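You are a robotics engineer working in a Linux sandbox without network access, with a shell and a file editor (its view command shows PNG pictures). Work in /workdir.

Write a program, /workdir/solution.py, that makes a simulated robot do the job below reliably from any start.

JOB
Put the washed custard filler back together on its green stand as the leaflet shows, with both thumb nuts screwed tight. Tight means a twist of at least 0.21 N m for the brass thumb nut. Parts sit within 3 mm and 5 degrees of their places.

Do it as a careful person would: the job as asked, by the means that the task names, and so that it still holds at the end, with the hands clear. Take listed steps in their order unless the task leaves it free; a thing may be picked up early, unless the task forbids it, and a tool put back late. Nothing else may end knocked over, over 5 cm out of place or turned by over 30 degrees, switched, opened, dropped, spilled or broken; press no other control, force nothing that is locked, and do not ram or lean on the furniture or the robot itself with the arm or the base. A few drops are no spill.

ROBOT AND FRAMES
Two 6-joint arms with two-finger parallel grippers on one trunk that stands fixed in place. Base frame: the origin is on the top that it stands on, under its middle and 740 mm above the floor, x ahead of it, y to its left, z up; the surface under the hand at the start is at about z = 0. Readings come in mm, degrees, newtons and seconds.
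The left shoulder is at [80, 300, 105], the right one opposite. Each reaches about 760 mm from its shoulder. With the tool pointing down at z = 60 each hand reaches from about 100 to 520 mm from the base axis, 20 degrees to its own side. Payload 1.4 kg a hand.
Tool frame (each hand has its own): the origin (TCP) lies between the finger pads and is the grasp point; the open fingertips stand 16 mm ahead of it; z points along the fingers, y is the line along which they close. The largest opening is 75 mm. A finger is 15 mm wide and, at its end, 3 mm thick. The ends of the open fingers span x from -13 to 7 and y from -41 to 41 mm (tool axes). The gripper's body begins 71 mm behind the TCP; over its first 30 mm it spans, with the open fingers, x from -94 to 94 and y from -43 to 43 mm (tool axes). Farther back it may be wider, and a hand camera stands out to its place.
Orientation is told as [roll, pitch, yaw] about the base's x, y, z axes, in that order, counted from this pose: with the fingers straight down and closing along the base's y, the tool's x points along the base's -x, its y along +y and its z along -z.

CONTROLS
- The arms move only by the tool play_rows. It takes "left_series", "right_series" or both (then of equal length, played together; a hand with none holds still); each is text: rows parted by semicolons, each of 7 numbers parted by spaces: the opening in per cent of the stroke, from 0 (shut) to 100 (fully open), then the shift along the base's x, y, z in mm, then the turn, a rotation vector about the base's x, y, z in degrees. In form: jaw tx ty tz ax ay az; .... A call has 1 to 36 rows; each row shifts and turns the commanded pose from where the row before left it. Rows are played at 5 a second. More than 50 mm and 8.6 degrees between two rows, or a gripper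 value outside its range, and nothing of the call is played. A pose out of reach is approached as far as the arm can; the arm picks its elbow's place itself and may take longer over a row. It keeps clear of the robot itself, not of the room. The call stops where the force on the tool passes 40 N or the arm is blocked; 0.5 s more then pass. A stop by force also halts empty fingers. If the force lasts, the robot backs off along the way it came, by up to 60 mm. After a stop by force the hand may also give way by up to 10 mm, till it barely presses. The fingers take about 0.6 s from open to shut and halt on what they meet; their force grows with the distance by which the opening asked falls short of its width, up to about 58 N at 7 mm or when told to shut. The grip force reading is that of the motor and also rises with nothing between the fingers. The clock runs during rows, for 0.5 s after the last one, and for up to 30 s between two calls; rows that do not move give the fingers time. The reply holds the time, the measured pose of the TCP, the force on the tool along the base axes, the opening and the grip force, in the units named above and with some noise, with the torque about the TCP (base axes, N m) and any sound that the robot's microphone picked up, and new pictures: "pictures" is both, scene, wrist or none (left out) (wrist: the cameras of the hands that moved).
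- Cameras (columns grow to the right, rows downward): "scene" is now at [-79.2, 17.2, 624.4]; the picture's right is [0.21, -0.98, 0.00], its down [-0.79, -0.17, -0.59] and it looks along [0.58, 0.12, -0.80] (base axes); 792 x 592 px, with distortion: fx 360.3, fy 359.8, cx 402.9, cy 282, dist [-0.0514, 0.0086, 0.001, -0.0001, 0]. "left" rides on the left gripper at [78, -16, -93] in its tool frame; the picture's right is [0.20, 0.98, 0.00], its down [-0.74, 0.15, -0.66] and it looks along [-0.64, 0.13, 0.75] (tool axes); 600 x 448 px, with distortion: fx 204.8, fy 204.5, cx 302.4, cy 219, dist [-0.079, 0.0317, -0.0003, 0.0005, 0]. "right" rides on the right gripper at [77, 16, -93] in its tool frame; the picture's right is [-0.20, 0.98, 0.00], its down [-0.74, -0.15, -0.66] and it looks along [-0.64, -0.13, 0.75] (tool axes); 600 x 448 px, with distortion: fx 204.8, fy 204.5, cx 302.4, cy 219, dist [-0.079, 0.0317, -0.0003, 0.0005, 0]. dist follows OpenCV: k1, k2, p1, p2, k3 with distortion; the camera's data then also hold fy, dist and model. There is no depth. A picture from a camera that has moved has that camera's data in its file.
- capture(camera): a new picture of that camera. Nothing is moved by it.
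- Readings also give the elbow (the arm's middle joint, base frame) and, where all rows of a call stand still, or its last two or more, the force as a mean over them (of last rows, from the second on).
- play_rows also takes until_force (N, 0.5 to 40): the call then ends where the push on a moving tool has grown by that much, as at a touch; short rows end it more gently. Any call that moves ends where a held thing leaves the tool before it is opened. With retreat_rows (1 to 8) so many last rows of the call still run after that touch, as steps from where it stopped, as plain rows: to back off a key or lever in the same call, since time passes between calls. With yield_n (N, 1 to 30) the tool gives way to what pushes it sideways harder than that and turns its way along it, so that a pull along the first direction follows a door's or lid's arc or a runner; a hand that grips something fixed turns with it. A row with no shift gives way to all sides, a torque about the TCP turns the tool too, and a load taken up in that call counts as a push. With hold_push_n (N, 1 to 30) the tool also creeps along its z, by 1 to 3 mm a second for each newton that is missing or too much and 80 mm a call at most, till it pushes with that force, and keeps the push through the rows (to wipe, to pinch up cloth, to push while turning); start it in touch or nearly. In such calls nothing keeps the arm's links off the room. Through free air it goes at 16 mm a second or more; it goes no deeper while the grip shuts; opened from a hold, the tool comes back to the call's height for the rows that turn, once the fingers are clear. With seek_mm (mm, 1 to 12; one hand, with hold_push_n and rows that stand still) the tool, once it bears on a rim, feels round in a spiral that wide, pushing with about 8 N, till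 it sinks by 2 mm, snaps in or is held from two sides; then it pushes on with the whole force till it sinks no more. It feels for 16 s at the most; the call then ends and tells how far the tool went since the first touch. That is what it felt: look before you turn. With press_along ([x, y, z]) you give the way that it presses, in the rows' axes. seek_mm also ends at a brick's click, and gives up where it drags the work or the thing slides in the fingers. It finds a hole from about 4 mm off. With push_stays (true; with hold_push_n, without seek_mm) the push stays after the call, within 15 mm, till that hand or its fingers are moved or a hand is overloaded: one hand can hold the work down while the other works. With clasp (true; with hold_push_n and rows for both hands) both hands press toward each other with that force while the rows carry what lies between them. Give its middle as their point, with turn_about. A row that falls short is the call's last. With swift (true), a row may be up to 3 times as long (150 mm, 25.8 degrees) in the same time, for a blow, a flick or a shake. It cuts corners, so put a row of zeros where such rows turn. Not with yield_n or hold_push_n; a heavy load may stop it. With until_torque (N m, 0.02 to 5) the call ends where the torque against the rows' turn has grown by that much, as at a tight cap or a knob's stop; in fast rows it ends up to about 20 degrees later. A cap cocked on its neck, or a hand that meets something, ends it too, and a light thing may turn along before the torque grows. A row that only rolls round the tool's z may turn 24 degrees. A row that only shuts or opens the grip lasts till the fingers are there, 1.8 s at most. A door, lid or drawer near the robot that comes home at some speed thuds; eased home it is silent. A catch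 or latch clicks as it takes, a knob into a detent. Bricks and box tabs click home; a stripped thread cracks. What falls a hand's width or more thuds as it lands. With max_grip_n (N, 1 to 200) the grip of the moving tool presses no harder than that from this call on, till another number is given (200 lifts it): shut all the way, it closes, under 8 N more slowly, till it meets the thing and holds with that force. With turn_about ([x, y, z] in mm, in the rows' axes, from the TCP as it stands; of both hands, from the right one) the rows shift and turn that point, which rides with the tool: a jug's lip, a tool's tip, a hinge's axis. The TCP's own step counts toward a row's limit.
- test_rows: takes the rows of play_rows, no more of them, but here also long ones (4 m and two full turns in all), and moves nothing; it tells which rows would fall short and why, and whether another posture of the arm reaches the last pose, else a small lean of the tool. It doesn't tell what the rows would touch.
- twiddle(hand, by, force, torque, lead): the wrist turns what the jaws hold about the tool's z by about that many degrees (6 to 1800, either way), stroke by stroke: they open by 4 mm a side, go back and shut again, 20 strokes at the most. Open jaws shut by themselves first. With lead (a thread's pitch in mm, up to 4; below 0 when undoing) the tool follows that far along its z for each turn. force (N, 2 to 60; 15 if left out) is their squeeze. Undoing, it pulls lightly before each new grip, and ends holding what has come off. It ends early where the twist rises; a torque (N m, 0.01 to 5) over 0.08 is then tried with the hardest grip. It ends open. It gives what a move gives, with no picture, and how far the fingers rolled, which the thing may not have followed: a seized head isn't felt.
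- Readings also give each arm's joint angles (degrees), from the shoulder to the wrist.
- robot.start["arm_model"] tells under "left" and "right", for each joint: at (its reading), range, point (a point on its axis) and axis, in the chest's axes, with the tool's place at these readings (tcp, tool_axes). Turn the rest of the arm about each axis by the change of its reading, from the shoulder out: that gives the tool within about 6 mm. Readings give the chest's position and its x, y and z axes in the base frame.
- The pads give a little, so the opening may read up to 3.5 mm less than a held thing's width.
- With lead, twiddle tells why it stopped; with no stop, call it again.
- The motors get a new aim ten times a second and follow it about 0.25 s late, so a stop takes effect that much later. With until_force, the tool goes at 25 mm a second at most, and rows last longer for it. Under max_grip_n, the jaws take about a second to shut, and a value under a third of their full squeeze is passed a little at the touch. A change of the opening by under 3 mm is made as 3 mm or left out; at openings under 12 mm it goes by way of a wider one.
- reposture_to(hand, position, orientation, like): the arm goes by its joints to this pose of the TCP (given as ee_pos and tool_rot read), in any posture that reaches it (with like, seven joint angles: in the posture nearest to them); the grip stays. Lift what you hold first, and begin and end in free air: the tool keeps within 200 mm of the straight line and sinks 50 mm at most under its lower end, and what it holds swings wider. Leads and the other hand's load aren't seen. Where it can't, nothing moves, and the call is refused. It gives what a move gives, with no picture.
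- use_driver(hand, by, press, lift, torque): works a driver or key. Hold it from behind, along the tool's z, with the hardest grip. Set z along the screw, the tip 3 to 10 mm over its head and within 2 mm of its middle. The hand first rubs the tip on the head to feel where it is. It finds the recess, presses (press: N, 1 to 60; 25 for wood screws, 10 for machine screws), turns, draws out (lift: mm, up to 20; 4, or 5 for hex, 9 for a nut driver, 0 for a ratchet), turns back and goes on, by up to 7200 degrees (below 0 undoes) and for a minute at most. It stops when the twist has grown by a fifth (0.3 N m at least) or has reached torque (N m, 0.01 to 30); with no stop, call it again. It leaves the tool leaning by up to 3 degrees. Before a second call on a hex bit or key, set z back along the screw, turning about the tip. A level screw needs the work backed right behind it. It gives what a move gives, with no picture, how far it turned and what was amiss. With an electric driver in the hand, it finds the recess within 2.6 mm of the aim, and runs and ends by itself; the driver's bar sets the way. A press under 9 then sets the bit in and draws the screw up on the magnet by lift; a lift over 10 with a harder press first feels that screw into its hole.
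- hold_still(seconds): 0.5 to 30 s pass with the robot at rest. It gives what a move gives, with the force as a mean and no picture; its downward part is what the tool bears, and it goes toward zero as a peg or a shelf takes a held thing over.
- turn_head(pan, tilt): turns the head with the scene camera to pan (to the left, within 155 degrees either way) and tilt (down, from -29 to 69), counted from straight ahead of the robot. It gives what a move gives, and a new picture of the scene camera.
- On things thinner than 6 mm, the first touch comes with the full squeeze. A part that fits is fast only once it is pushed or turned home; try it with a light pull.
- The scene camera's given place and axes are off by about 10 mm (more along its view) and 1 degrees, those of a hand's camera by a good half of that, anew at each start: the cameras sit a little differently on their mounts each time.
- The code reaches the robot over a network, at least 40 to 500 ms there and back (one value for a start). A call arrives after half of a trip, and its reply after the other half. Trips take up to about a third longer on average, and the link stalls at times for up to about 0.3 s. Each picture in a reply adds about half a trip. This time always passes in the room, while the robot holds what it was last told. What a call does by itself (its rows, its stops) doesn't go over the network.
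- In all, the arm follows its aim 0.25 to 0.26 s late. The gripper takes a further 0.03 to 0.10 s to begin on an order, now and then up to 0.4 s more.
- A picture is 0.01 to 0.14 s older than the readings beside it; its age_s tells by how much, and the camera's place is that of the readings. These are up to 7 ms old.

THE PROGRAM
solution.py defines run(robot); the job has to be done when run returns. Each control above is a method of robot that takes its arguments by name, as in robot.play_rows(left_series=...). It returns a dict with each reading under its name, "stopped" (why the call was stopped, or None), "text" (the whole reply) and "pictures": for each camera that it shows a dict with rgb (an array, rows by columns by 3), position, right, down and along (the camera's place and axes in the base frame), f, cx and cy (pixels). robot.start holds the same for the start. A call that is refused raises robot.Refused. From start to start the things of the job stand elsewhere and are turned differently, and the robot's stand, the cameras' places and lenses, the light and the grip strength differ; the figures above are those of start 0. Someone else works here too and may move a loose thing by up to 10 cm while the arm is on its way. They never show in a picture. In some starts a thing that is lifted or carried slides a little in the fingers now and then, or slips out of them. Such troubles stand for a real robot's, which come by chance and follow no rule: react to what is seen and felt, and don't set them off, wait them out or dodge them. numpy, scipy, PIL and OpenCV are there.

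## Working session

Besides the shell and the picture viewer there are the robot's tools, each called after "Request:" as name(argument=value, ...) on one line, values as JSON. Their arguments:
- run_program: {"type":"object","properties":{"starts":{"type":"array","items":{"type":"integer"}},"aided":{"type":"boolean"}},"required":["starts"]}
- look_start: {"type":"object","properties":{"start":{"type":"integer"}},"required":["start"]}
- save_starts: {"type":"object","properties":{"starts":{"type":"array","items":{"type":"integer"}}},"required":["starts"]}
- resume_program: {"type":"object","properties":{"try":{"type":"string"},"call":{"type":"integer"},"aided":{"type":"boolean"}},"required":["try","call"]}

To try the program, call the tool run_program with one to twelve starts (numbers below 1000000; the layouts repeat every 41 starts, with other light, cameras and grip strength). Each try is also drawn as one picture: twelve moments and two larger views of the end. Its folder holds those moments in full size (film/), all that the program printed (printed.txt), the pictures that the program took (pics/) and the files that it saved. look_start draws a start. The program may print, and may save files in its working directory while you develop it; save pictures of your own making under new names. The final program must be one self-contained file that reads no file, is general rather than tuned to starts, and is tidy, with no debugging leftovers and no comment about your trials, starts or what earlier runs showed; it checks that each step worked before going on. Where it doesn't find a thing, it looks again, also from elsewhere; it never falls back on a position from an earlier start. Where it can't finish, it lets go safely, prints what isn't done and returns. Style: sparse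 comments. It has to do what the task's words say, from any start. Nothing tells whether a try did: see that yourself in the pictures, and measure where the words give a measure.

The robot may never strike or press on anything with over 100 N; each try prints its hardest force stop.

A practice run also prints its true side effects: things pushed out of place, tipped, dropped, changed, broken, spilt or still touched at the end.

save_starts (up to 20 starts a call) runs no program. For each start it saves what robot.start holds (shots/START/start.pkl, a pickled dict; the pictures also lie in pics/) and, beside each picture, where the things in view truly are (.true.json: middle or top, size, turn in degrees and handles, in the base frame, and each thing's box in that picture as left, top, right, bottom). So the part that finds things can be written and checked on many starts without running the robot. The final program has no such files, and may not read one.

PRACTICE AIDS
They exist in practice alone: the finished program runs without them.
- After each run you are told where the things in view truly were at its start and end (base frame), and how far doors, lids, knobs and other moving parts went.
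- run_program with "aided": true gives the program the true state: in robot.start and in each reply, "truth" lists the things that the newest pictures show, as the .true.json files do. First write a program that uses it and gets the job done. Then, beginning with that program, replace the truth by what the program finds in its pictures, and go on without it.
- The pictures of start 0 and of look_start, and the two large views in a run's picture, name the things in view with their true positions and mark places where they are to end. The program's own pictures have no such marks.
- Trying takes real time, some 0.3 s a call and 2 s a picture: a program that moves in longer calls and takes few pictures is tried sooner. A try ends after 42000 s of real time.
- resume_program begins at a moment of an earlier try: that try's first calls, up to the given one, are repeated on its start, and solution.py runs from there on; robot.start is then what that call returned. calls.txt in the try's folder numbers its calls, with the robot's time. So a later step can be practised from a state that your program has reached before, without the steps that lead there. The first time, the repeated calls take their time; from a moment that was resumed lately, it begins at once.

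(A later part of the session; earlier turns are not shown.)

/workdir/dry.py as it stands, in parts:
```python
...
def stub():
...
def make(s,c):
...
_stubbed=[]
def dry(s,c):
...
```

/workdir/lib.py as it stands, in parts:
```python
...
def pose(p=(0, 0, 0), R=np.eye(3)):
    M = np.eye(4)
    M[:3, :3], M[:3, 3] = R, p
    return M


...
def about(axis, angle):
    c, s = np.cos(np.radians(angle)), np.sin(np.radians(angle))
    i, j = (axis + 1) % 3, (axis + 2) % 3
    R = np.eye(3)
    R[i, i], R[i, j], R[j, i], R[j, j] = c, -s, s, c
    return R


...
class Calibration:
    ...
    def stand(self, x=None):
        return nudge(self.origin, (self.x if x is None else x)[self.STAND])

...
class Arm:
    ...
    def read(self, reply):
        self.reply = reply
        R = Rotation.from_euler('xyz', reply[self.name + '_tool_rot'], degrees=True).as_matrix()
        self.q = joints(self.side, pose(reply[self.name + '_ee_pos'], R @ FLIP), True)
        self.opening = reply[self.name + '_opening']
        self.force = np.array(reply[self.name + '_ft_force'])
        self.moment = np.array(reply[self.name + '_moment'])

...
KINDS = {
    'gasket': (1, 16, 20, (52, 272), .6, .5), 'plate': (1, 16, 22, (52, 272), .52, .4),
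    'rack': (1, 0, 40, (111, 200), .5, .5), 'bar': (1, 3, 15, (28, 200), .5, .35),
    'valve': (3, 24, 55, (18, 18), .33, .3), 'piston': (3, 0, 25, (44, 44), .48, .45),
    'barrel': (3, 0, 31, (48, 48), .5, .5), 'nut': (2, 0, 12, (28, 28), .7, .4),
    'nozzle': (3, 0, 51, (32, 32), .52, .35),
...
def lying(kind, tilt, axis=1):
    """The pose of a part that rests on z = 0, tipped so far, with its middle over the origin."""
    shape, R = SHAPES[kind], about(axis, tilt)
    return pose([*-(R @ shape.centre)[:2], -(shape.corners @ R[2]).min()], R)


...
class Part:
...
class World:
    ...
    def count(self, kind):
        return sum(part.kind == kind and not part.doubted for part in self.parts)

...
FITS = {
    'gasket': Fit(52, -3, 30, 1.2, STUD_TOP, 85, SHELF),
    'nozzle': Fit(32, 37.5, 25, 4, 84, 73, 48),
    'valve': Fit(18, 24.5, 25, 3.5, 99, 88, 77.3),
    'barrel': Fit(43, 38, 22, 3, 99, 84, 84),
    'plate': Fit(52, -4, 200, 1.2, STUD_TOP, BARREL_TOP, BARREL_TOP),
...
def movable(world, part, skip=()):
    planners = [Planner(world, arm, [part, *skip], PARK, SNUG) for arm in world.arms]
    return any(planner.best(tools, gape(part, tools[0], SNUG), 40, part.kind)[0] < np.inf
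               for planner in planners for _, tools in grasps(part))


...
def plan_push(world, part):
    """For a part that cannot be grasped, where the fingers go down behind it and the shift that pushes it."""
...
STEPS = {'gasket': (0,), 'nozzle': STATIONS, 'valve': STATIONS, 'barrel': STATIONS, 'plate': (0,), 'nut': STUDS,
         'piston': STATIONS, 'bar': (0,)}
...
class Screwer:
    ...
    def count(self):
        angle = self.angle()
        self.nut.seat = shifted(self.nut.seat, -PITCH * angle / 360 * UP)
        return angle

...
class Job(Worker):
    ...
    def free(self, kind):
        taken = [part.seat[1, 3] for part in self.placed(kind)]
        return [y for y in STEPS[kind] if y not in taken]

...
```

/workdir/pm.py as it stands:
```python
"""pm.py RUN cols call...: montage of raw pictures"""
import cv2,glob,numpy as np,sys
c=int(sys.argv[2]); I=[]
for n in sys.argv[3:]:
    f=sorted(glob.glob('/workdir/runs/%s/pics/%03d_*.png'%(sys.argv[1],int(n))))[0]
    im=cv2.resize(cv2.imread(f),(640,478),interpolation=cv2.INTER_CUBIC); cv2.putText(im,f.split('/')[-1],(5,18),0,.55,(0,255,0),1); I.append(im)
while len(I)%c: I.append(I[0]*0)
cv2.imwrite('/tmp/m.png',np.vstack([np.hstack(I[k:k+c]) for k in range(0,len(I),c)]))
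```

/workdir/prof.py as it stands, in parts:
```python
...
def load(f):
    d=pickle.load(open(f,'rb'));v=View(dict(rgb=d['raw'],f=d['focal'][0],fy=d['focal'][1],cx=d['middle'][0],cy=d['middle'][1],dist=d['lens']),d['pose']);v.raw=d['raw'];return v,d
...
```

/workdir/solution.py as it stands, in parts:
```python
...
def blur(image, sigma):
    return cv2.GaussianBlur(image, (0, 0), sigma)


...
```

```bash
cd /workdir; cmp solution.py final_092.py && echo final; ls runs/094_start2085/pics/*.png | xargs -n1 basename | sort -n | tr '\n' ' ' | cut -c900-; echo; awk 'NR>255 {printf "%s:%s%s ",$1,$2,substr($4,1,2)}' runs/094_start2085/calls.txt; cat src/p5_world.py
```

```text
final
left.png 238_left.png 242_left.png 244_scene.png 245_right.png 250_right.png 252_right.png 253_right.png 261_right.png 262_right.png 268_right.png 269_right.png 271_right.png 277_right.png 278_right.png 279_right.png 282_right.png 283_right.png 284_right.png 286_right.png 287_right.png 290_right.png 292_left.png 294_left.png 301_left.png 305_left.png 307_scene.png 308_scene.png 309_scene.png 310_left.png 311_left.png 312_left.png 313_left.png 315_left.png 323_left.png 329_left.png 330_left.png 333_left.png 335_scene.png 336_scene.png 337_scene.png 338_left.png 339_left.png 340_left.png 342_scene.png 343_scene.png 344_scene.png 345_left.png 346_left.png 348_left.png 349_left.png 350_left.png 351_left.png 354_right.png 356_left.png 358_right.png 360_left.png 362_right.png 365_left.png 366_left.png 367_left.png 369_right.png 371_right.png 372_right.png 374_right.png 377_scene.png 378_scene.png 379_scene.png 380_left.png 381_left.png 382_left.png 383_left.png 386_left.png 388_scene.png 389_scene.png 390_scene.png 391_left.png 392_left.png 393_left.png 395_scene.png 396_scene.png 397_scene.png 398_left.png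 399_left.png 400_left.png 401_left.png 402_left.png 403_left.png 405_left.png 407_right.png 408_right.png 411_left.png 413_right.png 415_left.png 416_left.png 418_left.png 421_right.png 422_right.png 423_right.png 426_right.png 428_scene.png 429_scene.png 430_scene.png 431_left.png 432_left.png 433_left.png 434_left.png 435_left.png 436_left.png 437_left.png 439_right.png 440_right.png 442_left.png 445_right.png 447_left.png 448_left.png 449_left.png 451_right.png 452_right.png 453_right.png 455_scene.png 

256:785.4pl 257:788.0pl 258:790.6pl 259:792.8pl 260:795.1pl 261:796.0pl 262:796.9pl 263:798.5pl 264:800.7pl 265:805.9pl 266:807.0tu 267:810.1tu 268:813.6tu 269:819.9pl 270:825.0pl 271:835.4pl 272:842.4pl 273:848.2pl 274:850.8pl 275:852.5pl 276:855.1pl 277:857.5pl 278:859.9pl 279:862.4pl 280:864.6pl 281:870.0pl 282:872.8pl 283:876.6pl 284:877.6pl 285:878.4pl 286:879.8pl 287:881.7pl 288:885.3pl 289:916.1pl 290:916.9pl 291:926.8pl 292:928.3tu 293:931.3tu 294:934.8tu 295:940.9pl 296:945.5pl 297:952.9pl 298:964.5pl 299:966.0tu 300:969.1tu 301:972.4tu 302:980.0pl 303:990.1pl 304:1001.0pl 305:1002.6pl 306:1009.9pl 307:1015.8pl 308:1022.7pl 309:1028.4pl 310:1032.8pl 311:1037.8pl 312:1044.7pl 313:1051.9pl 314:1056.8pl 315:1063.6pl 316:1069.9pl 317:1077.1pl 318:1083.8pl 319:1091.1pl 320:1095.8pl 321:1102.5pl 322:1108.5pl 323:1113.8pl 324:1119.3pl 325:1128.3pl 326:1131.1pl 327:1135.8pl 328:1136.7pl 329:1137.6pl 330:1143.5pl 331:1145.0tu 332:1148.3tu 333:1151.8tu 334:1159.0pl 335:1165.6pl 336:1175.5pl 337:1184.9pl 338:1215.8pl 339:1216.5pl 340:1226.9pl 341:1228.3tu 342:1231.4tu 343:1235.1tu 344:1241.3pl 345:1248.6pl 346:1257.0pl 347:1274.7pl 348:1276.1tu 349:1279.3tu 350:1282.9tu 351:1289.2pl 352:1294.3pl 353:1302.0pl 354:1313.2pl 355:1320.3pl 356:1325.1pl 357:1336.3pl 358:1338.5pl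 359:1344.7pl 360:1349.3pl 361:1358.0pl 362:1365.5pl 363:1370.7pl 364:1377.1pl 365:1381.6pl 366:1386.1pl 367:1391.1pl 368:1395.6pl 369:1403.8pl 370:1406.9pl 371:1414.8pl 372:1415.6pl 373:1420.0pl 374:1425.8pl 375:1432.6pl 376:1433.8pl 377:1434.6pl 378:1439.3pl 379:1440.8tu 380:1443.9tu 381:1447.5tu 382:1453.2pl 383:1463.9pl 384:1468.2pl 385:1475.2pl 386:1482.4pl 387:1488.5pl 388:1496.5pl 389:1501.8pl 390:1506.4pl 391:1514.0pl 392:1521.6pl 393:1527.7pl 394:1534.9pl 395:1540.2pl 396:1546.8pl 397:1552.1pl 398:1559.7pl 399:1566.2pl 400:1573.1pl 401:1578.8pl 402:1584.7pl 403:1592.9pl 404:1598.4pl 405:1599.8tu 

# ---------------------------------------------------------------- what is where

# Kind: how many, height of its foot, height and size of its coloured patch, least edge and colour match.
KINDS = {
    'gasket': (1, 16, 20, (52, 272), .6, .5), 'plate': (1, 16, 22, (52, 272), .52, .4),
    'rack': (1, 0, 40, (111, 200), .5, .5), 'bar': (1, 3, 15, (28, 200), .5, .35),
    'valve': (3, 24, 55, (18, 18), .33, .3), 'piston': (3, 0, 25, (44, 44), .48, .45),
    'barrel': (3, 0, 31, (48, 48), .5, .5), 'nut': (2, 0, 12, (28, 28), .7, .4),
    'nozzle': (3, 0, 51, (32, 32), .52, .35),
}
STRIPS = ('gasket', 'plate', 'bar')
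# How far each kind is tipped over in the ways that it can come to rest.
ATTITUDES = {'gasket': (0,), 'plate': (0,), 'rack': (0,), 'bar': (0, 90, 45, -45), 'valve': (84, 180),
             'piston': (0, 80, 112), 'barrel': (0, 90), 'nut': (0, 90, 180), 'nozzle': (0, 78, 180)}
LEVELS = (0, 8, 16, 46, 84, 152)
RACK_TO_FRIDGE = 295
# What a match counts for when the part is not where and how such parts are put out to dry.
UNUSUAL = {'nozzle': 1, 'valve': .65, 'barrel': .85, 'piston': .9, 'nut': .95, 'bar': .95, 'gasket': .98,
           'plate': .93, 'rack': .5}


def lying(kind, tilt, axis=1):
    """The pose of a part that rests on z = 0, tipped so far, with its middle over the origin."""
    shape, R = SHAPES[kind], about(axis, tilt)
    return pose([*-(R @ shape.centre)[:2], -(shape.corners @ R[2]).min()], R)


def leeway(kind, M, sigma, askew=False):
    """The covariance of a resting part's pose, given that of its place."""
    if kind in STRIPS or kind == 'rack':
        axes = np.kron(np.eye(2), about(2, heading(M[:3, 1]) - 90))
        roll, pitch = (10, 4) if askew else {'bar': (8, 2), 'rack': (.4, .4)}.get(kind, (1.5, 1))
        return axes @ spread(sigma, sigma, 3 + 4 * askew, pitch, roll, max(sigma / 3, 1.5)) @ axes.T
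    if askew:
        return spread(sigma, sigma, 4, 10, 10, 10)
    if abs(M[2, 2]) > .9:
        return spread(sigma, sigma, 1, .4, .4, .1)
    return spread(sigma, sigma, 1, 3, 3, 3 + sigma)


def either_end_up(view, kind, M):
    """The better fit of a standing part and of the same on its head. A nut's top always fits more crisply."""
    shape, options = SHAPES[kind], [M]
    for _ in range(2):
        other = options[-1] @ pose(2 * shape.centre, FLIP)
        other[2, 3] += max(-1 - apply(other, shape.corners)[:, 2].min(), 0)
        options.append(locate([view], shape, other, leeway(kind, other, 4), count=200))
    return max(options, key=lambda N: quality([view], shape, N)[0] + (.08 if kind == 'nut' else -.02) * (N[2, 2] < 0))


class Part:
    def __init__(self, kind, M, match=0.):
        self.kind, self.shape, self.pose, self.match = kind, SHAPES[kind], M, match
        self.seat = self.arm = self.origin = None
        self.home = self.doubted = self.cornered = self.strayed = self.awkward = False
        self.seen_from, self.failed, self.former = np.inf, [], M

    def middle(self):
        return apply(self.pose, self.shape.centre)

    def loose(self):
        return self.seat is None and self.arm is None and not self.doubted

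    def on_table(self, view):
        """False if the part is at the table's height but the table is not seen around it."""
        around = ring(self.shape.radius + 12, 0)[:, :3] + self.middle() * [1, 1, 0]
        around = around[view.shows(around)]
        if self.middle()[2] > 50 or len(around) < 6:
            return True
        return sample(view.tint('pale', 1), view.project(around[None])).mean() > .5

    def over(self, tool):
        """How far the part stands above the finger ends."""
        return apply(self.pose, self.shape.corners)[:, 2].max() - apply(tool, [0, 0, 16])[2]


class Obstacles:
    """Bodies (shape, pose) or (shape, pose, extra room to be left)."""

    def __init__(self, bodies):
        self.shapes = [body[0] for body in bodies]
        self.local = np.array([inverse(body[1]) for body in bodies])
        self.pads = np.array([sum(body[2:]) for body in bodies])
        self.low, self.high = (np.array([getattr(s, end) for s in self.shapes]) for end in ('low', 'high'))

    def gap(self, bodies, enough=30., floor=True):
        """The least distance of the bodies from these obstacles and from the table."""
        least = enough
        for shape, M in bodies:
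            if floor:
                least = min(least, apply(M, shape.corners)[:, 2].min())
            c = (self.local @ M @ np.r_[shape.centre, 1])[:, :3]
            for k in np.flatnonzero(length(c - c.clip(self.low, self.high)) - shape.radius < max(least, 0) + self.pads):
                X, reach = apply(self.local[k] @ M, shape.surface()), max(least, 0) + self.pads[k]
                X = X[((X > self.low[k] - reach) & (X < self.high[k] + reach)).all(1)]
                if len(X):
                    least = min(least, self.shapes[k].gap(X).min() - self.pads[k])
        return least

    def room(self, point):
        return self.gap([(DOT, pose(point))], 150, False)


class World:
    def __init__(self, robot):
        self.robot, self.calibration = robot, Calibration()
        self.arms = [Arm(robot, name, self.calibration) for name in SIDES]
        self.parts, self.fixtures, self.ghosts = [], {}, []
        self.has_stand, self.reference, self.bound = False, STAND, 470.
        self.unsettled = False

    def bodies(self, skip=(), stand=True):
        """Everything known but the arms' moving links."""
        M = self.calibration.stand()
        for part in self.parts:
            if part.arm:
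                part.pose = part.arm.tool() @ part.arm.grip
            elif part.seat is not None:
                part.pose = M @ part.seat
        feet = [(shape, pose([60, 300 * side, 0])) for shape in (PEDESTAL, FOOT) for side in SIDES.values()]
        parts = [(part.shape, part.pose) for part in self.parts if part not in skip]
        return [*feet, *self.fixtures.values(), *[(STAND, M)] * (stand and self.has_stand), *parts]

    def obstacles(self, arm, skip, other_at, guard):
        """What an arm has to keep off, with room for the guard that keeps the robot clear of itself."""
        other = self.arms[arm is self.arms[0]].bodies(other_at)
        things = [(shape, M, guard * (shape in (PEDESTAL, FOOT))) for shape, M in self.bodies([arm.held, *skip])]
        return [*things, *((*body, guard + 15) for body in other), (MAST, pose(), .7 * guard), self.wall()]

    def wall(self):
        return WALL, pose([300, self.bound, 0])

    def keep_bound(self):
        """The arms stay within a hand's width of where things are known to lie, and off the fridge."""
        edge = max(apply(part.pose, part.shape.corners)[:, 1].max() for part in self.parts)
        fridge = [part.middle()[1] + RACK_TO_FRIDGE for part in self.parts if part.kind == 'rack']
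        self.bound = max(self.bound, min([edge + 55, *fridge]))

    def scene_view(self, picture):
        given = pose(picture['position'], Rotation.from_matrix(
            np.transpose([picture[axis] for axis in ('right', 'down', 'along')])).as_matrix())
        view = View(picture, given)
        view.eye = lambda x: given @ nudge(pose(), x[Calibration.SCENE])
        view.own, view.blurred = [body for arm in self.arms for body in arm.bodies()], True
        return view

    def wrist_view(self, arm):
        view = View(arm.picture(), pose())
        view.eye, view.blurred = arm.eye(), False
        view.pose = view.eye(self.calibration.x)
        view.mounted = [shape for shape, _ in arm.hand(pose(), arm.opening)[:2]]
        view.side, view.own = arm.side, self.arms[arm is self.arms[0]].bodies()
        return view

    def prepare(self, view, skip=(), stand=True):
        view.pose = view.eye(self.calibration.x)
        view.bodies = view.own + self.bodies([*skip, *(part for part in self.parts if part.doubted)], stand)
        if not view.blurred:
            tool = view.pose @ inverse(self.calibration.mount(view.side))
            view.bodies += [(shape, tool) for shape in view.mounted]
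        return view

    def gauge_gripper(self, arm):
        known = self.calibration
        return known.measure(View(arm.picture(), pose()), gripper_edges(arm.side, arm.opening),
                             lambda x: known.mount(arm.side, x), lambda x: pose())

    def gauge(self, view):
        """Learns from the stand, if it is in sight; where it is not as expected, it may have been shifted."""
        known, plates = self.calibration, [part for part in self.parts if part.kind == 'plate' and part.home]
        self.reference = PLATED_STAND if plates else STAND
        share = visible_edges(self.prepare(view, plates, stand=False), self.reference, known.stand())[2]
        for shift, needed, least in (0, .18, .4), (5, .35, .6), (35, .45, .65):
            if share > needed:
                before = known.P.copy()
                known.loosen(shift, shift / 3)
                if known.measure(view, self.reference, view.eye, known.stand, least):
                    return True
                known.P = before
        return False

    def stand_in_sight(self, arm, M):
        """How much of the stand the hand's camera would see past the held part, with the tool at M."""
        plates = [part for part in self.parts if part.kind == 'plate' and part.home]
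        carried = [*arm.hand(M, arm.opening)[:2], (arm.held.shape, M @ arm.grip)]
        view = View(self.robot.start['pictures'][arm.name], M @ self.calibration.mount(arm.side),
                    carried + self.bodies([arm.held, *plates], False))
        return visible_edges(view, self.reference, self.calibration.stand())[2]

    def find_stand(self, view):
        self.prepare(view, stand=False)
        for x, y, yaw in patches(view, 'green', 8, (70, 280))[:3]:
            M = locate([view], STAND, pose([x, y, 0], about(2, yaw)), spread(15, 20, 6, .5, .5, 4), count=800)
            if min(quality([view], STAND, M)[:2]) > .45:
                known = self.calibration
                known.origin, known.x[known.STAND] = pose([*M[:2, 3], 0], about(2, heading(M[:3, 0]))), 0
                known.loosen(30, 6)
                self.has_stand = True
                return self.gauge(view)
        return False

    def find_leaflet(self, view):
        shape, found = LEAFLET, []
        self.fixtures.pop('leaflet', None)
        self.prepare(view)
        for x, y in product(range(450, 700, 50), range(-300, 400, 60)):
            M = search([view], shape, pose([x, y, 0]), spread(20, 25, 1, .3, .3, 2), 150, 3)
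            edge, _, share = quality([view], shape, M)
            found.append((edge * min(share, .7), len(found), M))
        score, _, M = max(found)
        if score > .25:
            self.fixtures['leaflet'] = shape, locate([view], shape, M, spread(5, 5, 1, .3, .3, 1))
        return score > .25

    def find_rails(self, views):
        """Finds the rails on which the plate lies at first."""
        for plate in self.parts:
            if plate.kind == 'plate' and not plate.strayed:
                views = [self.prepare(view) for view in views]
                starts = [pose([*plate.pose[:2, 3], 0], about(2, heading(plate.pose[:3, 0]) + yaw)) for yaw in (0, 180)]
                found = [locate(views, RAILS, M, spread(s, s, .5, .2, .2, s / 8)) for M in starts for s in (5, 15)]
                M = max(found, key=lambda option: sum(quality(views, RAILS, option)[:2]))
                if sum(quality(views, RAILS, M)[:2]) > .4:
                    self.fixtures['rails'] = RAILS, M

    def count(self, kind):
        return sum(part.kind == kind and not part.doubted for part in self.parts)

    def missing(self):
        return [kind for kind, (count, *_) in KINDS.items() if self.count(kind) < count]

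    def match(self, view, kind, M, expected=False):
        """How well a part of this kind at M fits the picture; below 1 it is not there."""
        edge, colour, share = quality([view], SHAPES[kind], M)
        plain = min(edge / .85, colour / .12)
        edge, colour = edge / (KINDS[kind][4] - .09 * (kind == 'nut' and lean(M) > 30)), colour / KINDS[kind][5]
        if kind == 'nozzle':
            return (edge + .25 * (min(colour, 1.2) - .5)) * min(1, share / .55)
        return max(min(edge, (edge + colour) / 2, 1.3 * colour), .8 * edge * expected, plain) * min(1, share / .45)

    def guesses(self, view, sought, X, yaw, things):
        """Groups of poses in which a part could rest on the ray through X, each with how odd it is:
        as put out to dry, resting otherwise, or askew against something."""
        kind, shape, eye = sought.kind, sought.shape, view.pose[:3, 3]

        def spot(z):
            return eye + (X - eye) * (z - eye[2]) / (X[2] - eye[2])

        def placed(rest, level, point=shape.centre):
            rest = shifted(rest, apply(rest, point) * [-1, -1, 0])
            x, y, _ = spot(level + apply(rest, point)[2])
            if level and not things.room([x, y, level - 3]) < 0 < things.room([x, y, level + 6]):
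                return []
            yaws = range(0, 360, 30) if abs(rest[2, 2]) < .99 and kind not in STRIPS else [yaw]
            return [pose([x, y, level], about(2, way)) @ rest for way in yaws]

        if kind != 'valve' or things.room([*X[:2], 25]) < 5 or not self.count('rack'):
            yield 0, [pose([*X[:2], KINDS[kind][1]], about(2, yaw))]
        heads = {'nozzle': [45 * UP], 'piston': [shape.painted.centre]}.get(kind, [])
        for tilt, level, point in product(ATTITUDES[kind], LEVELS, [shape.centre, *heads]):
            if tilt or abs(level - KINDS[kind][1]) > 4:
                yield 1, placed(lying(kind, tilt), level, point)
        for level in LEVELS * sought.strayed:
            if things.room(spot(level + 15)) < shape.radius:
                tilts = (-20, -12, -5, 5, 12, 20) if kind in STRIPS else range(0, 180, 30)
                yield 2, [M for tilt in tilts for M in placed(lying(kind, tilt, kind not in STRIPS), level)]

    def explain(self, view, sought, X, yaw):
        """The pose of the sought part that best fits a patch of its colour at X, as a new part."""
        kind, shape, size = sought.kind, sought.shape, KINDS[sought.kind][3][1]
        things = Obstacles(self.bodies([sought, *(part for part in self.parts if part.doubted)]))
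        best = Part(kind, pose())
        for odd, group in self.guesses(view, sought, X, yaw, things):
            rough = [search([view], shape, M, leeway(kind, M, 8 + size / 30, odd > 1), 60 + size, 2) for M in group]
            for M in sorted(rough, key=lambda M: merit(view, shape, M, 1))[-3:]:
                if kind in STRIPS:
                    M = slid(view, shape, fit([view], shape, M, M, leeway(kind, M, 4, odd > 1))[0])
                part = Part(kind, locate([view], shape, M, leeway(kind, M, 4, odd > 1), count=150, rounds=3))
                part.match = self.match(view, kind, part.pose) * (UNUSUAL[kind] * part.on_table(view) if odd else 1)
                if odd > 1:
                    part.match *= (.8 if kind == 'nozzle' else .92) * (things.gap([(shape, part.pose)], 6, False) < 5)
                usual = .15 * (not sought.strayed)
                best = max(best, part, key=lambda p: p.match + usual * (p.match > 1 and lean(p.pose) < 20))
            if best.match > 1.25 and kind not in STRIPS and not sought.strayed:
                break
        return best

    def candidates(self, view, kind):
        sought = next((part for part in self.parts if part.kind == kind and part.doubted), Part(kind, pose()))
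        height, size = KINDS[kind][2:4]
        found = patches(view, sought.shape.colour, height, size)
        spots = np.c_[found[:, :2], np.full(len(found), height)]
        shown = np.any([view.shows(spots + corner, view.own) for corner in box((-9, 9), (-9, 9), [0])], 0)
        shown &= view.shows(spots, view.bodies[len(view.own):])
        chosen = np.arange(len(found))[:3] if size[1] > 60 else np.flatnonzero(shown)[:8]
        if sought.strayed and size[1] < 60:
            screens = [body for body in view.bodies if body[0].colour in (None, sought.shape.colour)]
            chosen = [*chosen, *np.flatnonzero(view.shows(spots, screens) & ~shown)[:3]]
        return [self.explain(view, sought, spots[k], found[k, 2]) for k in chosen]

    def discover(self, view, kind):
        new = []
        for part in sorted(self.candidates(self.prepare(view), kind), key=lambda part: -part.match):
            skip = [p for p in self.parts if p.doubted or (p.kind, kind) == ('rack', 'valve')]
            known, middle = Obstacles([(MAST, pose(), 15), *self.bodies(skip)]), part.middle()
            plain = kind in STRIPS and part.match > 1.5
            alone = known.gap([(part.shape, part.pose)], 0, False) > -10 and (plain or known.room(middle) > 4)
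            ghosts = sum(k == kind and length(X - middle) < 25 for k, X in self.ghosts)
            ghosts += kind == 'nozzle' and view.blurred and any(p.kind == kind for p in skip)
            double = new and not view.shows(middle[None], new)[0]
            if part.match > 1 + .15 * ghosts and self.count(kind) < KINDS[kind][0] and alone and not double:
                self.adopt(part)
                new.append((part.shape, part.pose))

    def adopt(self, part):
        doubted = [p for p in self.parts if p.kind == part.kind and p.doubted]
        if doubted:
            old = min(doubted, key=lambda p: length(p.middle() - part.middle()))
            part.failed, part.former, part.strayed = old.failed, old.pose, True
            self.parts.remove(old)
        self.parts.append(part)
        self.keep_bound()

    def doubt(self, part):
        """Marks a part as missing; its last place stays an obstacle till it is found."""
        if part.pose[2, 3] > 40:
            part.pose = pose([*part.pose[:2, 3], 0], part.pose[:3, :3])
        part.doubted = part.strayed = self.unsettled = True
        part.seat, part.home = None, False

    def reject(self, part):
        """Doubts a part, and asks for a better match before one is believed to be there again."""
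        self.ghosts.append((part.kind, part.middle()))
        self.doubt(part)

    def scan(self, view):
        for kind in self.missing():
            self.discover(view, kind)
            if kind == 'plate' and 'rails' not in self.fixtures:
                self.find_rails([view])

    def refine(self, view, part, sigma, least=0):
        """Looks for a loose part near where it was seen; tells whether it is there."""
        self.prepare(view, [p for p in self.parts if p is part or (p.kind, part.kind) == ('valve', 'rack')])
        M = locate([view], part.shape, part.pose, leeway(part.kind, part.pose, sigma), count=40 * sigma + 100)
        if sigma > 7 and (part.kind in STRIPS or part.strayed or lean(M) > 30 or sigma > 12):
            other = self.explain(view, part, part.middle(), heading(part.pose[:3, 1]) - 90).pose
            lead = -.1 if part.strayed and sigma > 8 else .05
            if merit(view, part.shape, other) > merit(view, part.shape, M) + lead:
                M = other
        if part.kind in STRIPS:
            M = aligned(view, part.shape, M)
        if part.kind in ('nut', 'nozzle') and abs(M[2, 2]) > .9 and length(M[:3, 3] - view.pose[:3, 3]) < 260:
            M = either_end_up(view, part.kind, M)
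        match = self.match(view, part.kind, M, True)
        twins = [p.pose for p in self.parts if p.kind == part.kind and p is not part and not p.doubted]
        there = match > max(least, .62 if length(M[:3, 3] - part.pose[:3, 3]) < 2.5 else .9)
        there &= all(length((M - N)[:3, 3]) > 10 for N in twins)
        if there:
            part.pose, part.match = M, match
        return there

    def bears_out(self, view, part, sigma, least=0):
        """Makes sure of a part, unless it is hidden in this view; rejects it if it is not there."""
        if self.in_sight(view, part) > .4 and not any(self.refine(view, part, s, least) for s in (sigma, 14)):
            self.reject(part)
        return not part.doubted

    def in_sight(self, view, part):
        return visible_edges(self.prepare(view, [part]), part.shape, part.pose)[2]

    def review(self, view):
        """Improves the loose parts that a hand's picture shows well, and misses those that are plainly gone."""
        for part in self.parts:
            distance = length(part.middle() - view.pose[:3, 3])
            if part.loose() and distance < min(330, max(part.seen_from + 30, 260)):
                if self.in_sight(view, part) > .6:
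                    if self.refine(view, part, 6):
                        part.seen_from = distance
                    elif distance < 260 and part.kind != 'rack' and not self.refine(view, part, 14):
                        self.doubt(part)

    def weigh(self, view, arm):
        """Measures how the held part sits in the fingers; tells whether it was seen there."""
        part, tool = arm.held, view.pose @ inverse(self.calibration.mount(arm.side))
        self.prepare(view, [part])
        expected = tool @ arm.taken
        lever = np.eye(6)
        lever[:3, 3:] = np.radians(np.cross(np.eye(3), expected[:3, 3] - apply(tool, PAD)).T)
        lever = lever @ np.kron(np.eye(2), tool[:3, :3])
        snug, slack = (lever @ spread(*s) @ lever.T for s in ((1.2, .4, 1, 1, 2.5, 1), (5, .6, 5, 1.5, 10, 1.5)))
        M = fit([view], part.shape, tool @ arm.grip, expected, snug, (3, 2, 2))[0]
        near = quality([view], part.shape, M)[0]
        for swivel, lead in (0, .06), (-25, .15), (25, .15):
            if swivel and (near > .5 or part.kind in STRIPS):
                break
            start = tool @ pose(PAD, about(1, swivel)) @ pose(-PAD) @ arm.grip
            N = locate([view], part.shape, start, slack, count=600, rounds=5)
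            far = quality([view], part.shape, N)[0]
            if far * min(1, extent(view, part.shape, N) / (.95 * extent(view, part.shape, M) + 1e-6)) > near + lead:
                M, near, arm.taken = N, far, inverse(tool) @ N
        if part.kind in STRIPS and (N := aligned(view, part.shape, M)) is not M:
            M, arm.taken = N, inverse(tool) @ N
        if near > .3:
            arm.grip = inverse(tool) @ M
        return near > .3

    def seated(self, view, part, seat, proud):
        """Where the part is in the stand's frame, if it is seen on its seat or up to so far above it."""
        self.prepare(view, [part])
        stand, shape, found = self.calibration.stand(), part.shape, [(0, 0, None)]
        cov = spread(.5, .5, 2, .7, .7, .3)
        for height in np.arange(0, proud + 1, 4.):
            start = stand @ shifted(seat, height * UP)
            near = fit([view], shape, start, start, cov)[0]
            for M in near, locate([view], shape, start, 2 * cov, count=150, rounds=3):
                edge, colour, _ = quality([view], shape, M)
                M = inverse(stand) @ M
                like = edge > .55 if shape.colour in ('white', 'steel') else edge > .4 and colour > .2
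                if like and M[2, 3] > seat[2, 3] - 3:
                    found.append((edge + .6 * colour - abs(M[2, 3] - seat[2, 3]).clip(0, 3) / 100, len(found), M))
        return max(found)[2]

    def cocked(self, view, part, mouth):
        """Looks for a round part that has stuck askew in the mouth of its seat; if it has, it counts as loose."""
        self.prepare(view, [part])
        stand, shape = self.calibration.stand(), part.shape
        starts = [stand @ pose(mouth, about(2, way) @ about(0, 15)) @ pose(-depth * UP)
                  for way in range(0, 360, 45) for depth in (8, 18)]
        found = [locate([view], shape, M, spread(2, 2, 3, 5, 5, .3), count=200, rounds=3) for M in starts]
        M = max(found, key=lambda option: merit(view, shape, option))
        there = self.match(view, part.kind, M) > 1.2 and length(apply(inverse(M) @ stand, mouth)[:2]) < 6
        if there:
            part.pose, part.seat = M, None
        return there
```

View /workdir/runs/094_start2085/film.png

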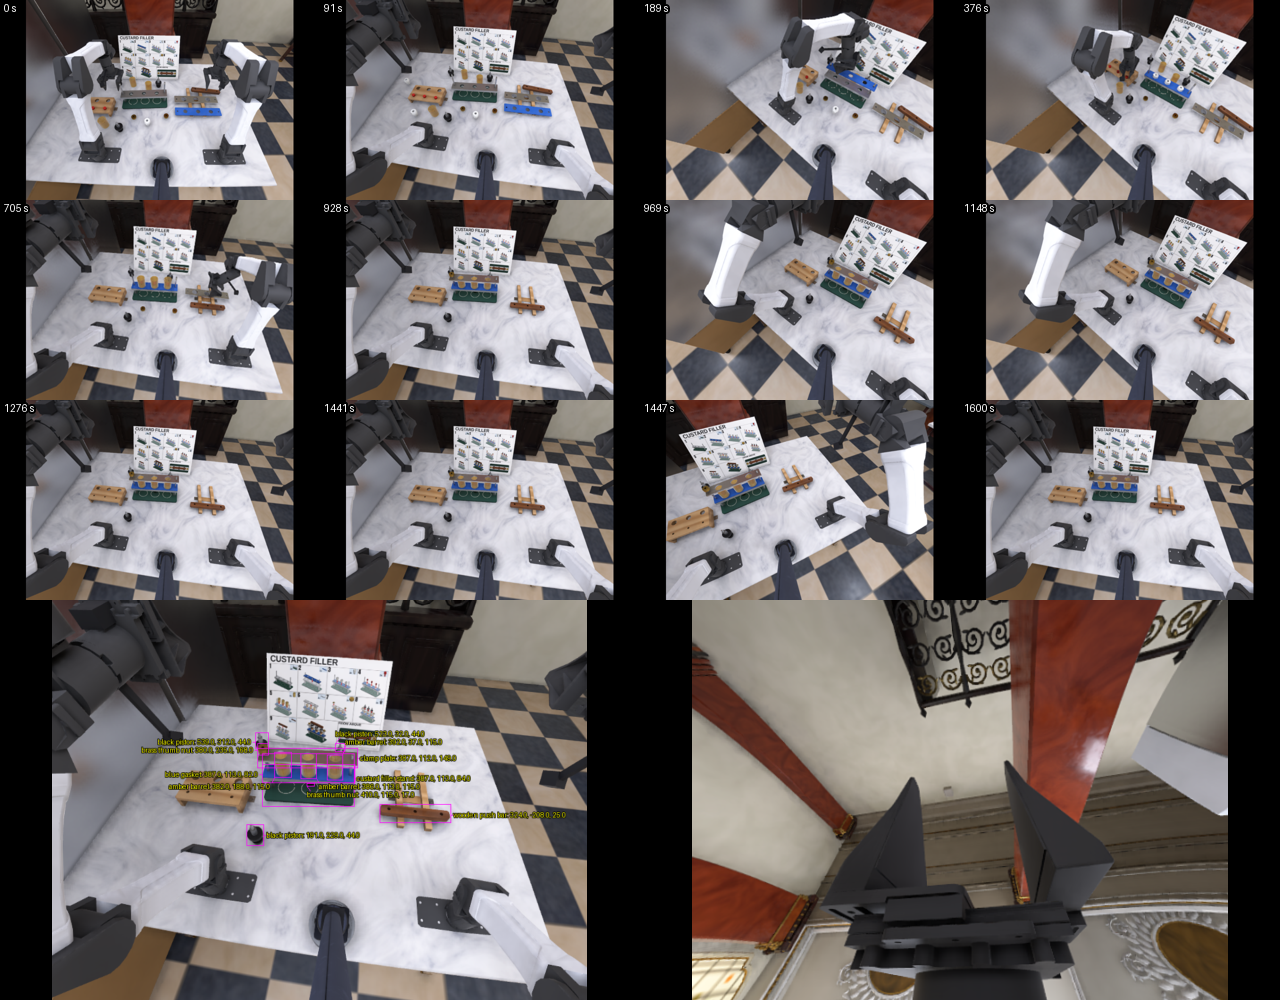

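```bash
cd /workdir && cat > foot.py <<'E'
import sys
sys.argv,args=sys.argv[:1],sys.argv[1:]
exec(open('/workdir/dry.py').read())
def setup(s,kind,x,y,tilt=0,way=0):
    job=make(s,0);w=job.world
    if not _stubbed: _stubbed.append(stub())
    for k in STEPS:
        if k==kind: break
        for y0 in STEPS[k][:KINDS[k][0]-w.count(k)]:
            p=Part(k,pose());p.seat=pose([0,y0,FITS[k].seat]);p.home=True;w.parts.append(p)
        for p,y0 in zip([p for p in w.parts if p.kind==k and not p.home],job.free(k)): p.seat=pose([0,y0,FITS[k].seat]);p.home=True
    for p in [p for p in w.parts if p.kind==kind][:1]: w.parts.remove(p)
    S=job.calibration.stand()
    if S[0,0]<0: S=S@pose(R=about(2,180))
    p=Part(kind,S@pose([x,y,8],about(2,way))@lying(kind,tilt),1.5);p.strayed=True;w.parts.append(p)
    return job,w,p,S
if __name__=='__main__' and args:
    for x in map(int,args):
        job,w,p,S=setup(35,'nut',x,0);t=time.time()
        a=movable(w,p);p.cornered=True;b=a or movable(w,p);c=b or plan_push(w,p)[0].arm is not None
        pr(x,'normal',a,'pinch',b,'push',c,'%.0fs'%(time.time()-t),flush=True)
E
(timeout 100 python foot.py -45 -35 -25 -10 > /tmp/a.txt 2>&1 & timeout 100 python foot.py 52 45 38 30 > /tmp/b.txt 2>&1; wait); cat /tmp/a.txt /tmp/b.txt; python pm.py 094_start2085 3 305 329 330 333 383 386; cat src/x3.py; sed -n 140,193p src/dev.py; cat src/x0.py
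```

```text
-45 normal True pinch True push True 0s
-35 normal False pinch True push True 3s
-25 normal False pinch False push False 53s
52 normal False pinch True push True 1s
45 normal False pinch False push False 44s
38 normal False pinch False push False 44s

def run(robot):
    global VERBOSE, UNTIL, CAP, SEED, ONLY, SIMCAP
    VERBOSE = False; UNTIL = None; CAP = 4500; SEED = 0
    job = fresh(robot); job.clamped = True
    if START % 41 in (10, 36): ONLY = ['nut']; CAP = 1500
    elif START % 41 == 9: UNTIL = "nozzle"; CAP = 1500
    else: practice(job)
    whole(job)
_ad = World.adopt
def ad(s, part):
    if getattr(s, 'ready', 0): say('adopt', part.kind, part.middle().round(), 'lean %.0f match %.2f' % (lean(part.pose), part.match))
    _ad(s, part)
World.adopt = ad
_sc = World.scan
def sc(s, view):
    m = s.missing(); t = time.process_time(); _sc(s, view)
    if m:
        say('scan', 'head' if view.blurred else 'hand', m, '->', s.missing(), '%.1fs' % (time.process_time() - t))
        snap('scan', s.prepare(view, s.parts), [(p.shape, p.pose, (0, 0, 255) if p.doubted else (0, 255, 255)) for p in s.parts]); keep('scan', view, blurred=view.blurred)
World.scan = sc
_su = Worker.survey
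def su(s):
    if not getattr(s.world, 'ready', 0): _su(s); inventory(s.world); checkpoint(s, 'ready'); s.world.ready = 1
Worker.survey = su
_fi = Job.fill
ONLY = None
def fi(s, kind):
    if ONLY and kind not in ONLY: return
    if s.free(kind) or kind == 'nut' and not s.clamped: _fi(s, kind); checkpoint(s, kind)
    if kind == UNTIL: raise Trouble('until')
Job.fill = fi
UNTIL = None
_run, _Job = run, Job
def whole(job):
    global Job
    Job = lambda robot: job
    try: _run(SPY)
    except Exception: say(traceback.format_exc()); REC.append(traceback.format_exc()[-120:])
    builtins.print(' | '.join(REC)[-500:], 'cpu %.0f wall %.0f rss %d' % (time.process_time(), time.time() - T0, __import__('resource').getrusage(0).ru_maxrss / 1000))
logged(Worker, 'back_off'); logged(World, 'doubt', lambda a, r: (a[1].kind, a[1].middle().round().tolist(), sys._getframe(2).f_code.co_name))
logged(Job, 'relay', lambda a, r: (a[1].kind, r, a[1].middle().round().tolist(), round(lean(a[1].pose))))
# practice drops: DROPS = {kind: share of the way to the stand}
DROPS = {}
_ar = Job.arrive
def ar(s, arm, seat):
    kind = arm.held.kind
    if kind in DROPS:
        share = DROPS.pop(kind); q = arm.solve(s.aimed(arm, seat, max(FITS[kind].entry + 14, 124)))
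        try: path = arm.swing(Planner(s.world, arm).route(q))
        except Trouble: return _ar(s, arm, seat)
        path = path[:max(int(share * len(path)), 1)]; s.move(arm, path); say('DROP', kind, apply(arm.tool() @ arm.grip, arm.held.shape.centre).round())
        arm.set_jaw(FITS[kind].width + 14); raise Lost('dropped')
    return _ar(s, arm, seat)
Job.arrive = ar
def practice(job, chance=.7):
    g = np.random.default_rng(int(job.robot.start['pictures']['scene']['rgb'].sum()) + SEED)
    for kind in STEPS:
        if g.random() < chance * (.5 if kind in ('gasket', 'plate') else 1): DROPS[kind] = g.uniform(.1, .85)
    job.clamped = True
SEED = 0
START = int((re.findall(r'start(\d+)', os.getcwd()) or [0])[0])
logged(Worker, 'examine', lambda a, r: (a[1].kind, a[1].middle().round().tolist(), round(lean(a[1].pose)), round(float(a[1].match), 1))); logged(Job, 'shove', lambda a, r: (r, a[1].kind, a[1].middle().round().tolist())); logged(Job, 'let_go')

def run(robot):
    global VERBOSE, UNTIL, CAP
    VERBOSE = False; UNTIL = None; CAP = 7000
    whole(fresh(robot))
```

View /tmp/m.png

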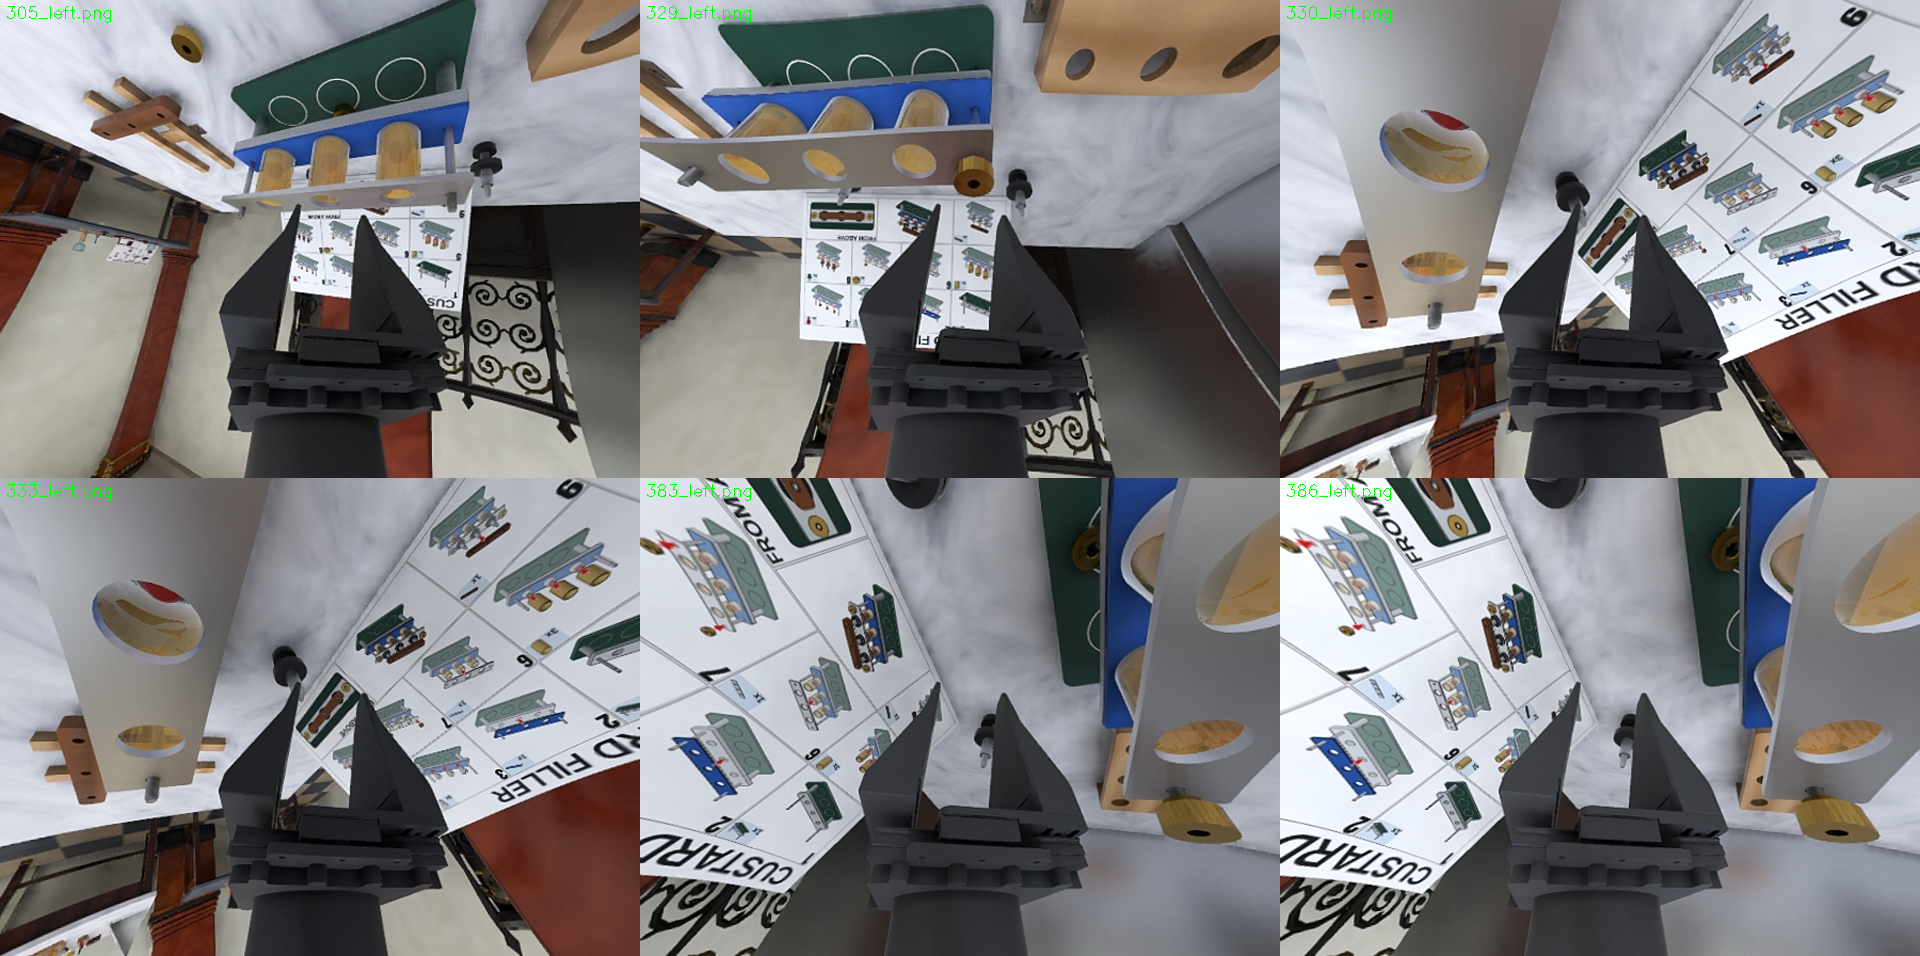

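```bash
cd /workdir; cmp solution.py runs/094_start2074/solution.py && echo "solution.py is the tested final"; python - <<'E'
import cv2,glob,json,numpy as np
S={2074:(361,2),2075:(357,221),2076:(308,-51),2077:(350,176),2078:(350,248),2079:(393,17),2080:(344,6),2081:(313,-18),2082:(379,-110),2083:(357,5),2084:(339,217),2085:(387,113)}
num=lambda f:int(f.split('/')[-1].split('_')[0])
E,V=[],[]
for s,(x,y) in S.items():
    f=sorted(glob.glob(f'/workdir/runs/094_start{s}/pics/*_scene.png'),key=num)[-1]
    j=json.load(open(f[:-4]+'.json')); im=cv2.imread(f)
    d=np.array([x,y,100.])-j['position']; u=j['cx']+j['f']*(d@j['right'])/(d@j['along']); v=j['cy']+j['f']*(d@j['down'])/(d@j['along'])
    im=cv2.copyMakeBorder(im,200,200,200,200,0); u=int(u)+200; v=int(v)+200
    c=cv2.resize(im[v-80:v+80,u-120:u+120],None,fx=1.5,fy=1.5,interpolation=cv2.INTER_CUBIC); cv2.putText(c,str(s),(5,20),0,.7,(0,255,0),2); E.append(c)
    hits=[]
    for f in sorted(glob.glob(f'/workdir/runs/094_start{s}/pics/*t.png'),key=num):
        im=cv2.imread(f); b,g,r=cv2.split(cv2.blur(im,(3,3)).astype(np.float32)+4)
        blue=((b>1.6*r)&(b>60)).astype(np.uint8)
        if blue.sum()<1500: continue
        n,l,st,c=cv2.connectedComponentsWithStats(blue)
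        P=np.argwhere(np.isin(l,[k for k in range(1,n) if st[k,4]>100]))[:,::-1]
        if not len(P): continue
        near=np.zeros_like(blue); cv2.fillConvexPoly(near,cv2.convexHull(P.astype(np.int32)),1); near=cv2.dilate(near,np.ones((21,21),np.uint8))
        red=((r>2*g)&(r>1.9*b)&(r>75)&(abs(np.log(g/b))<.25)).astype(np.uint8)
        n,l,st,c=cv2.connectedComponentsWithStats(cv2.morphologyEx(red,cv2.MORPH_CLOSE,np.ones((5,5),np.uint8)))
        a=[k for k in range(1,n) if near[int(c[k,1]),int(c[k,0])] and 35<st[k,4]<4000]
        hits.append((min(len(a),3),num(f),f))
    f=max(hits)[2]
    c=cv2.resize(cv2.imread(f),(400,299))[:225].copy(); cv2.putText(c,f'{s} '+f.split('/')[-1],(5,20),0,.6,(0,255,0),2); V.append(c)
cv2.imwrite('/tmp/end.png',np.vstack([np.hstack(E[k:k+4]) for k in range(0,12,4)]))
cv2.imwrite('/tmp/valves.png',np.vstack([np.hstack(V[k:k+4]) for k in range(0,12,4)]))
E
```

```text
solution.py is the tested final
```

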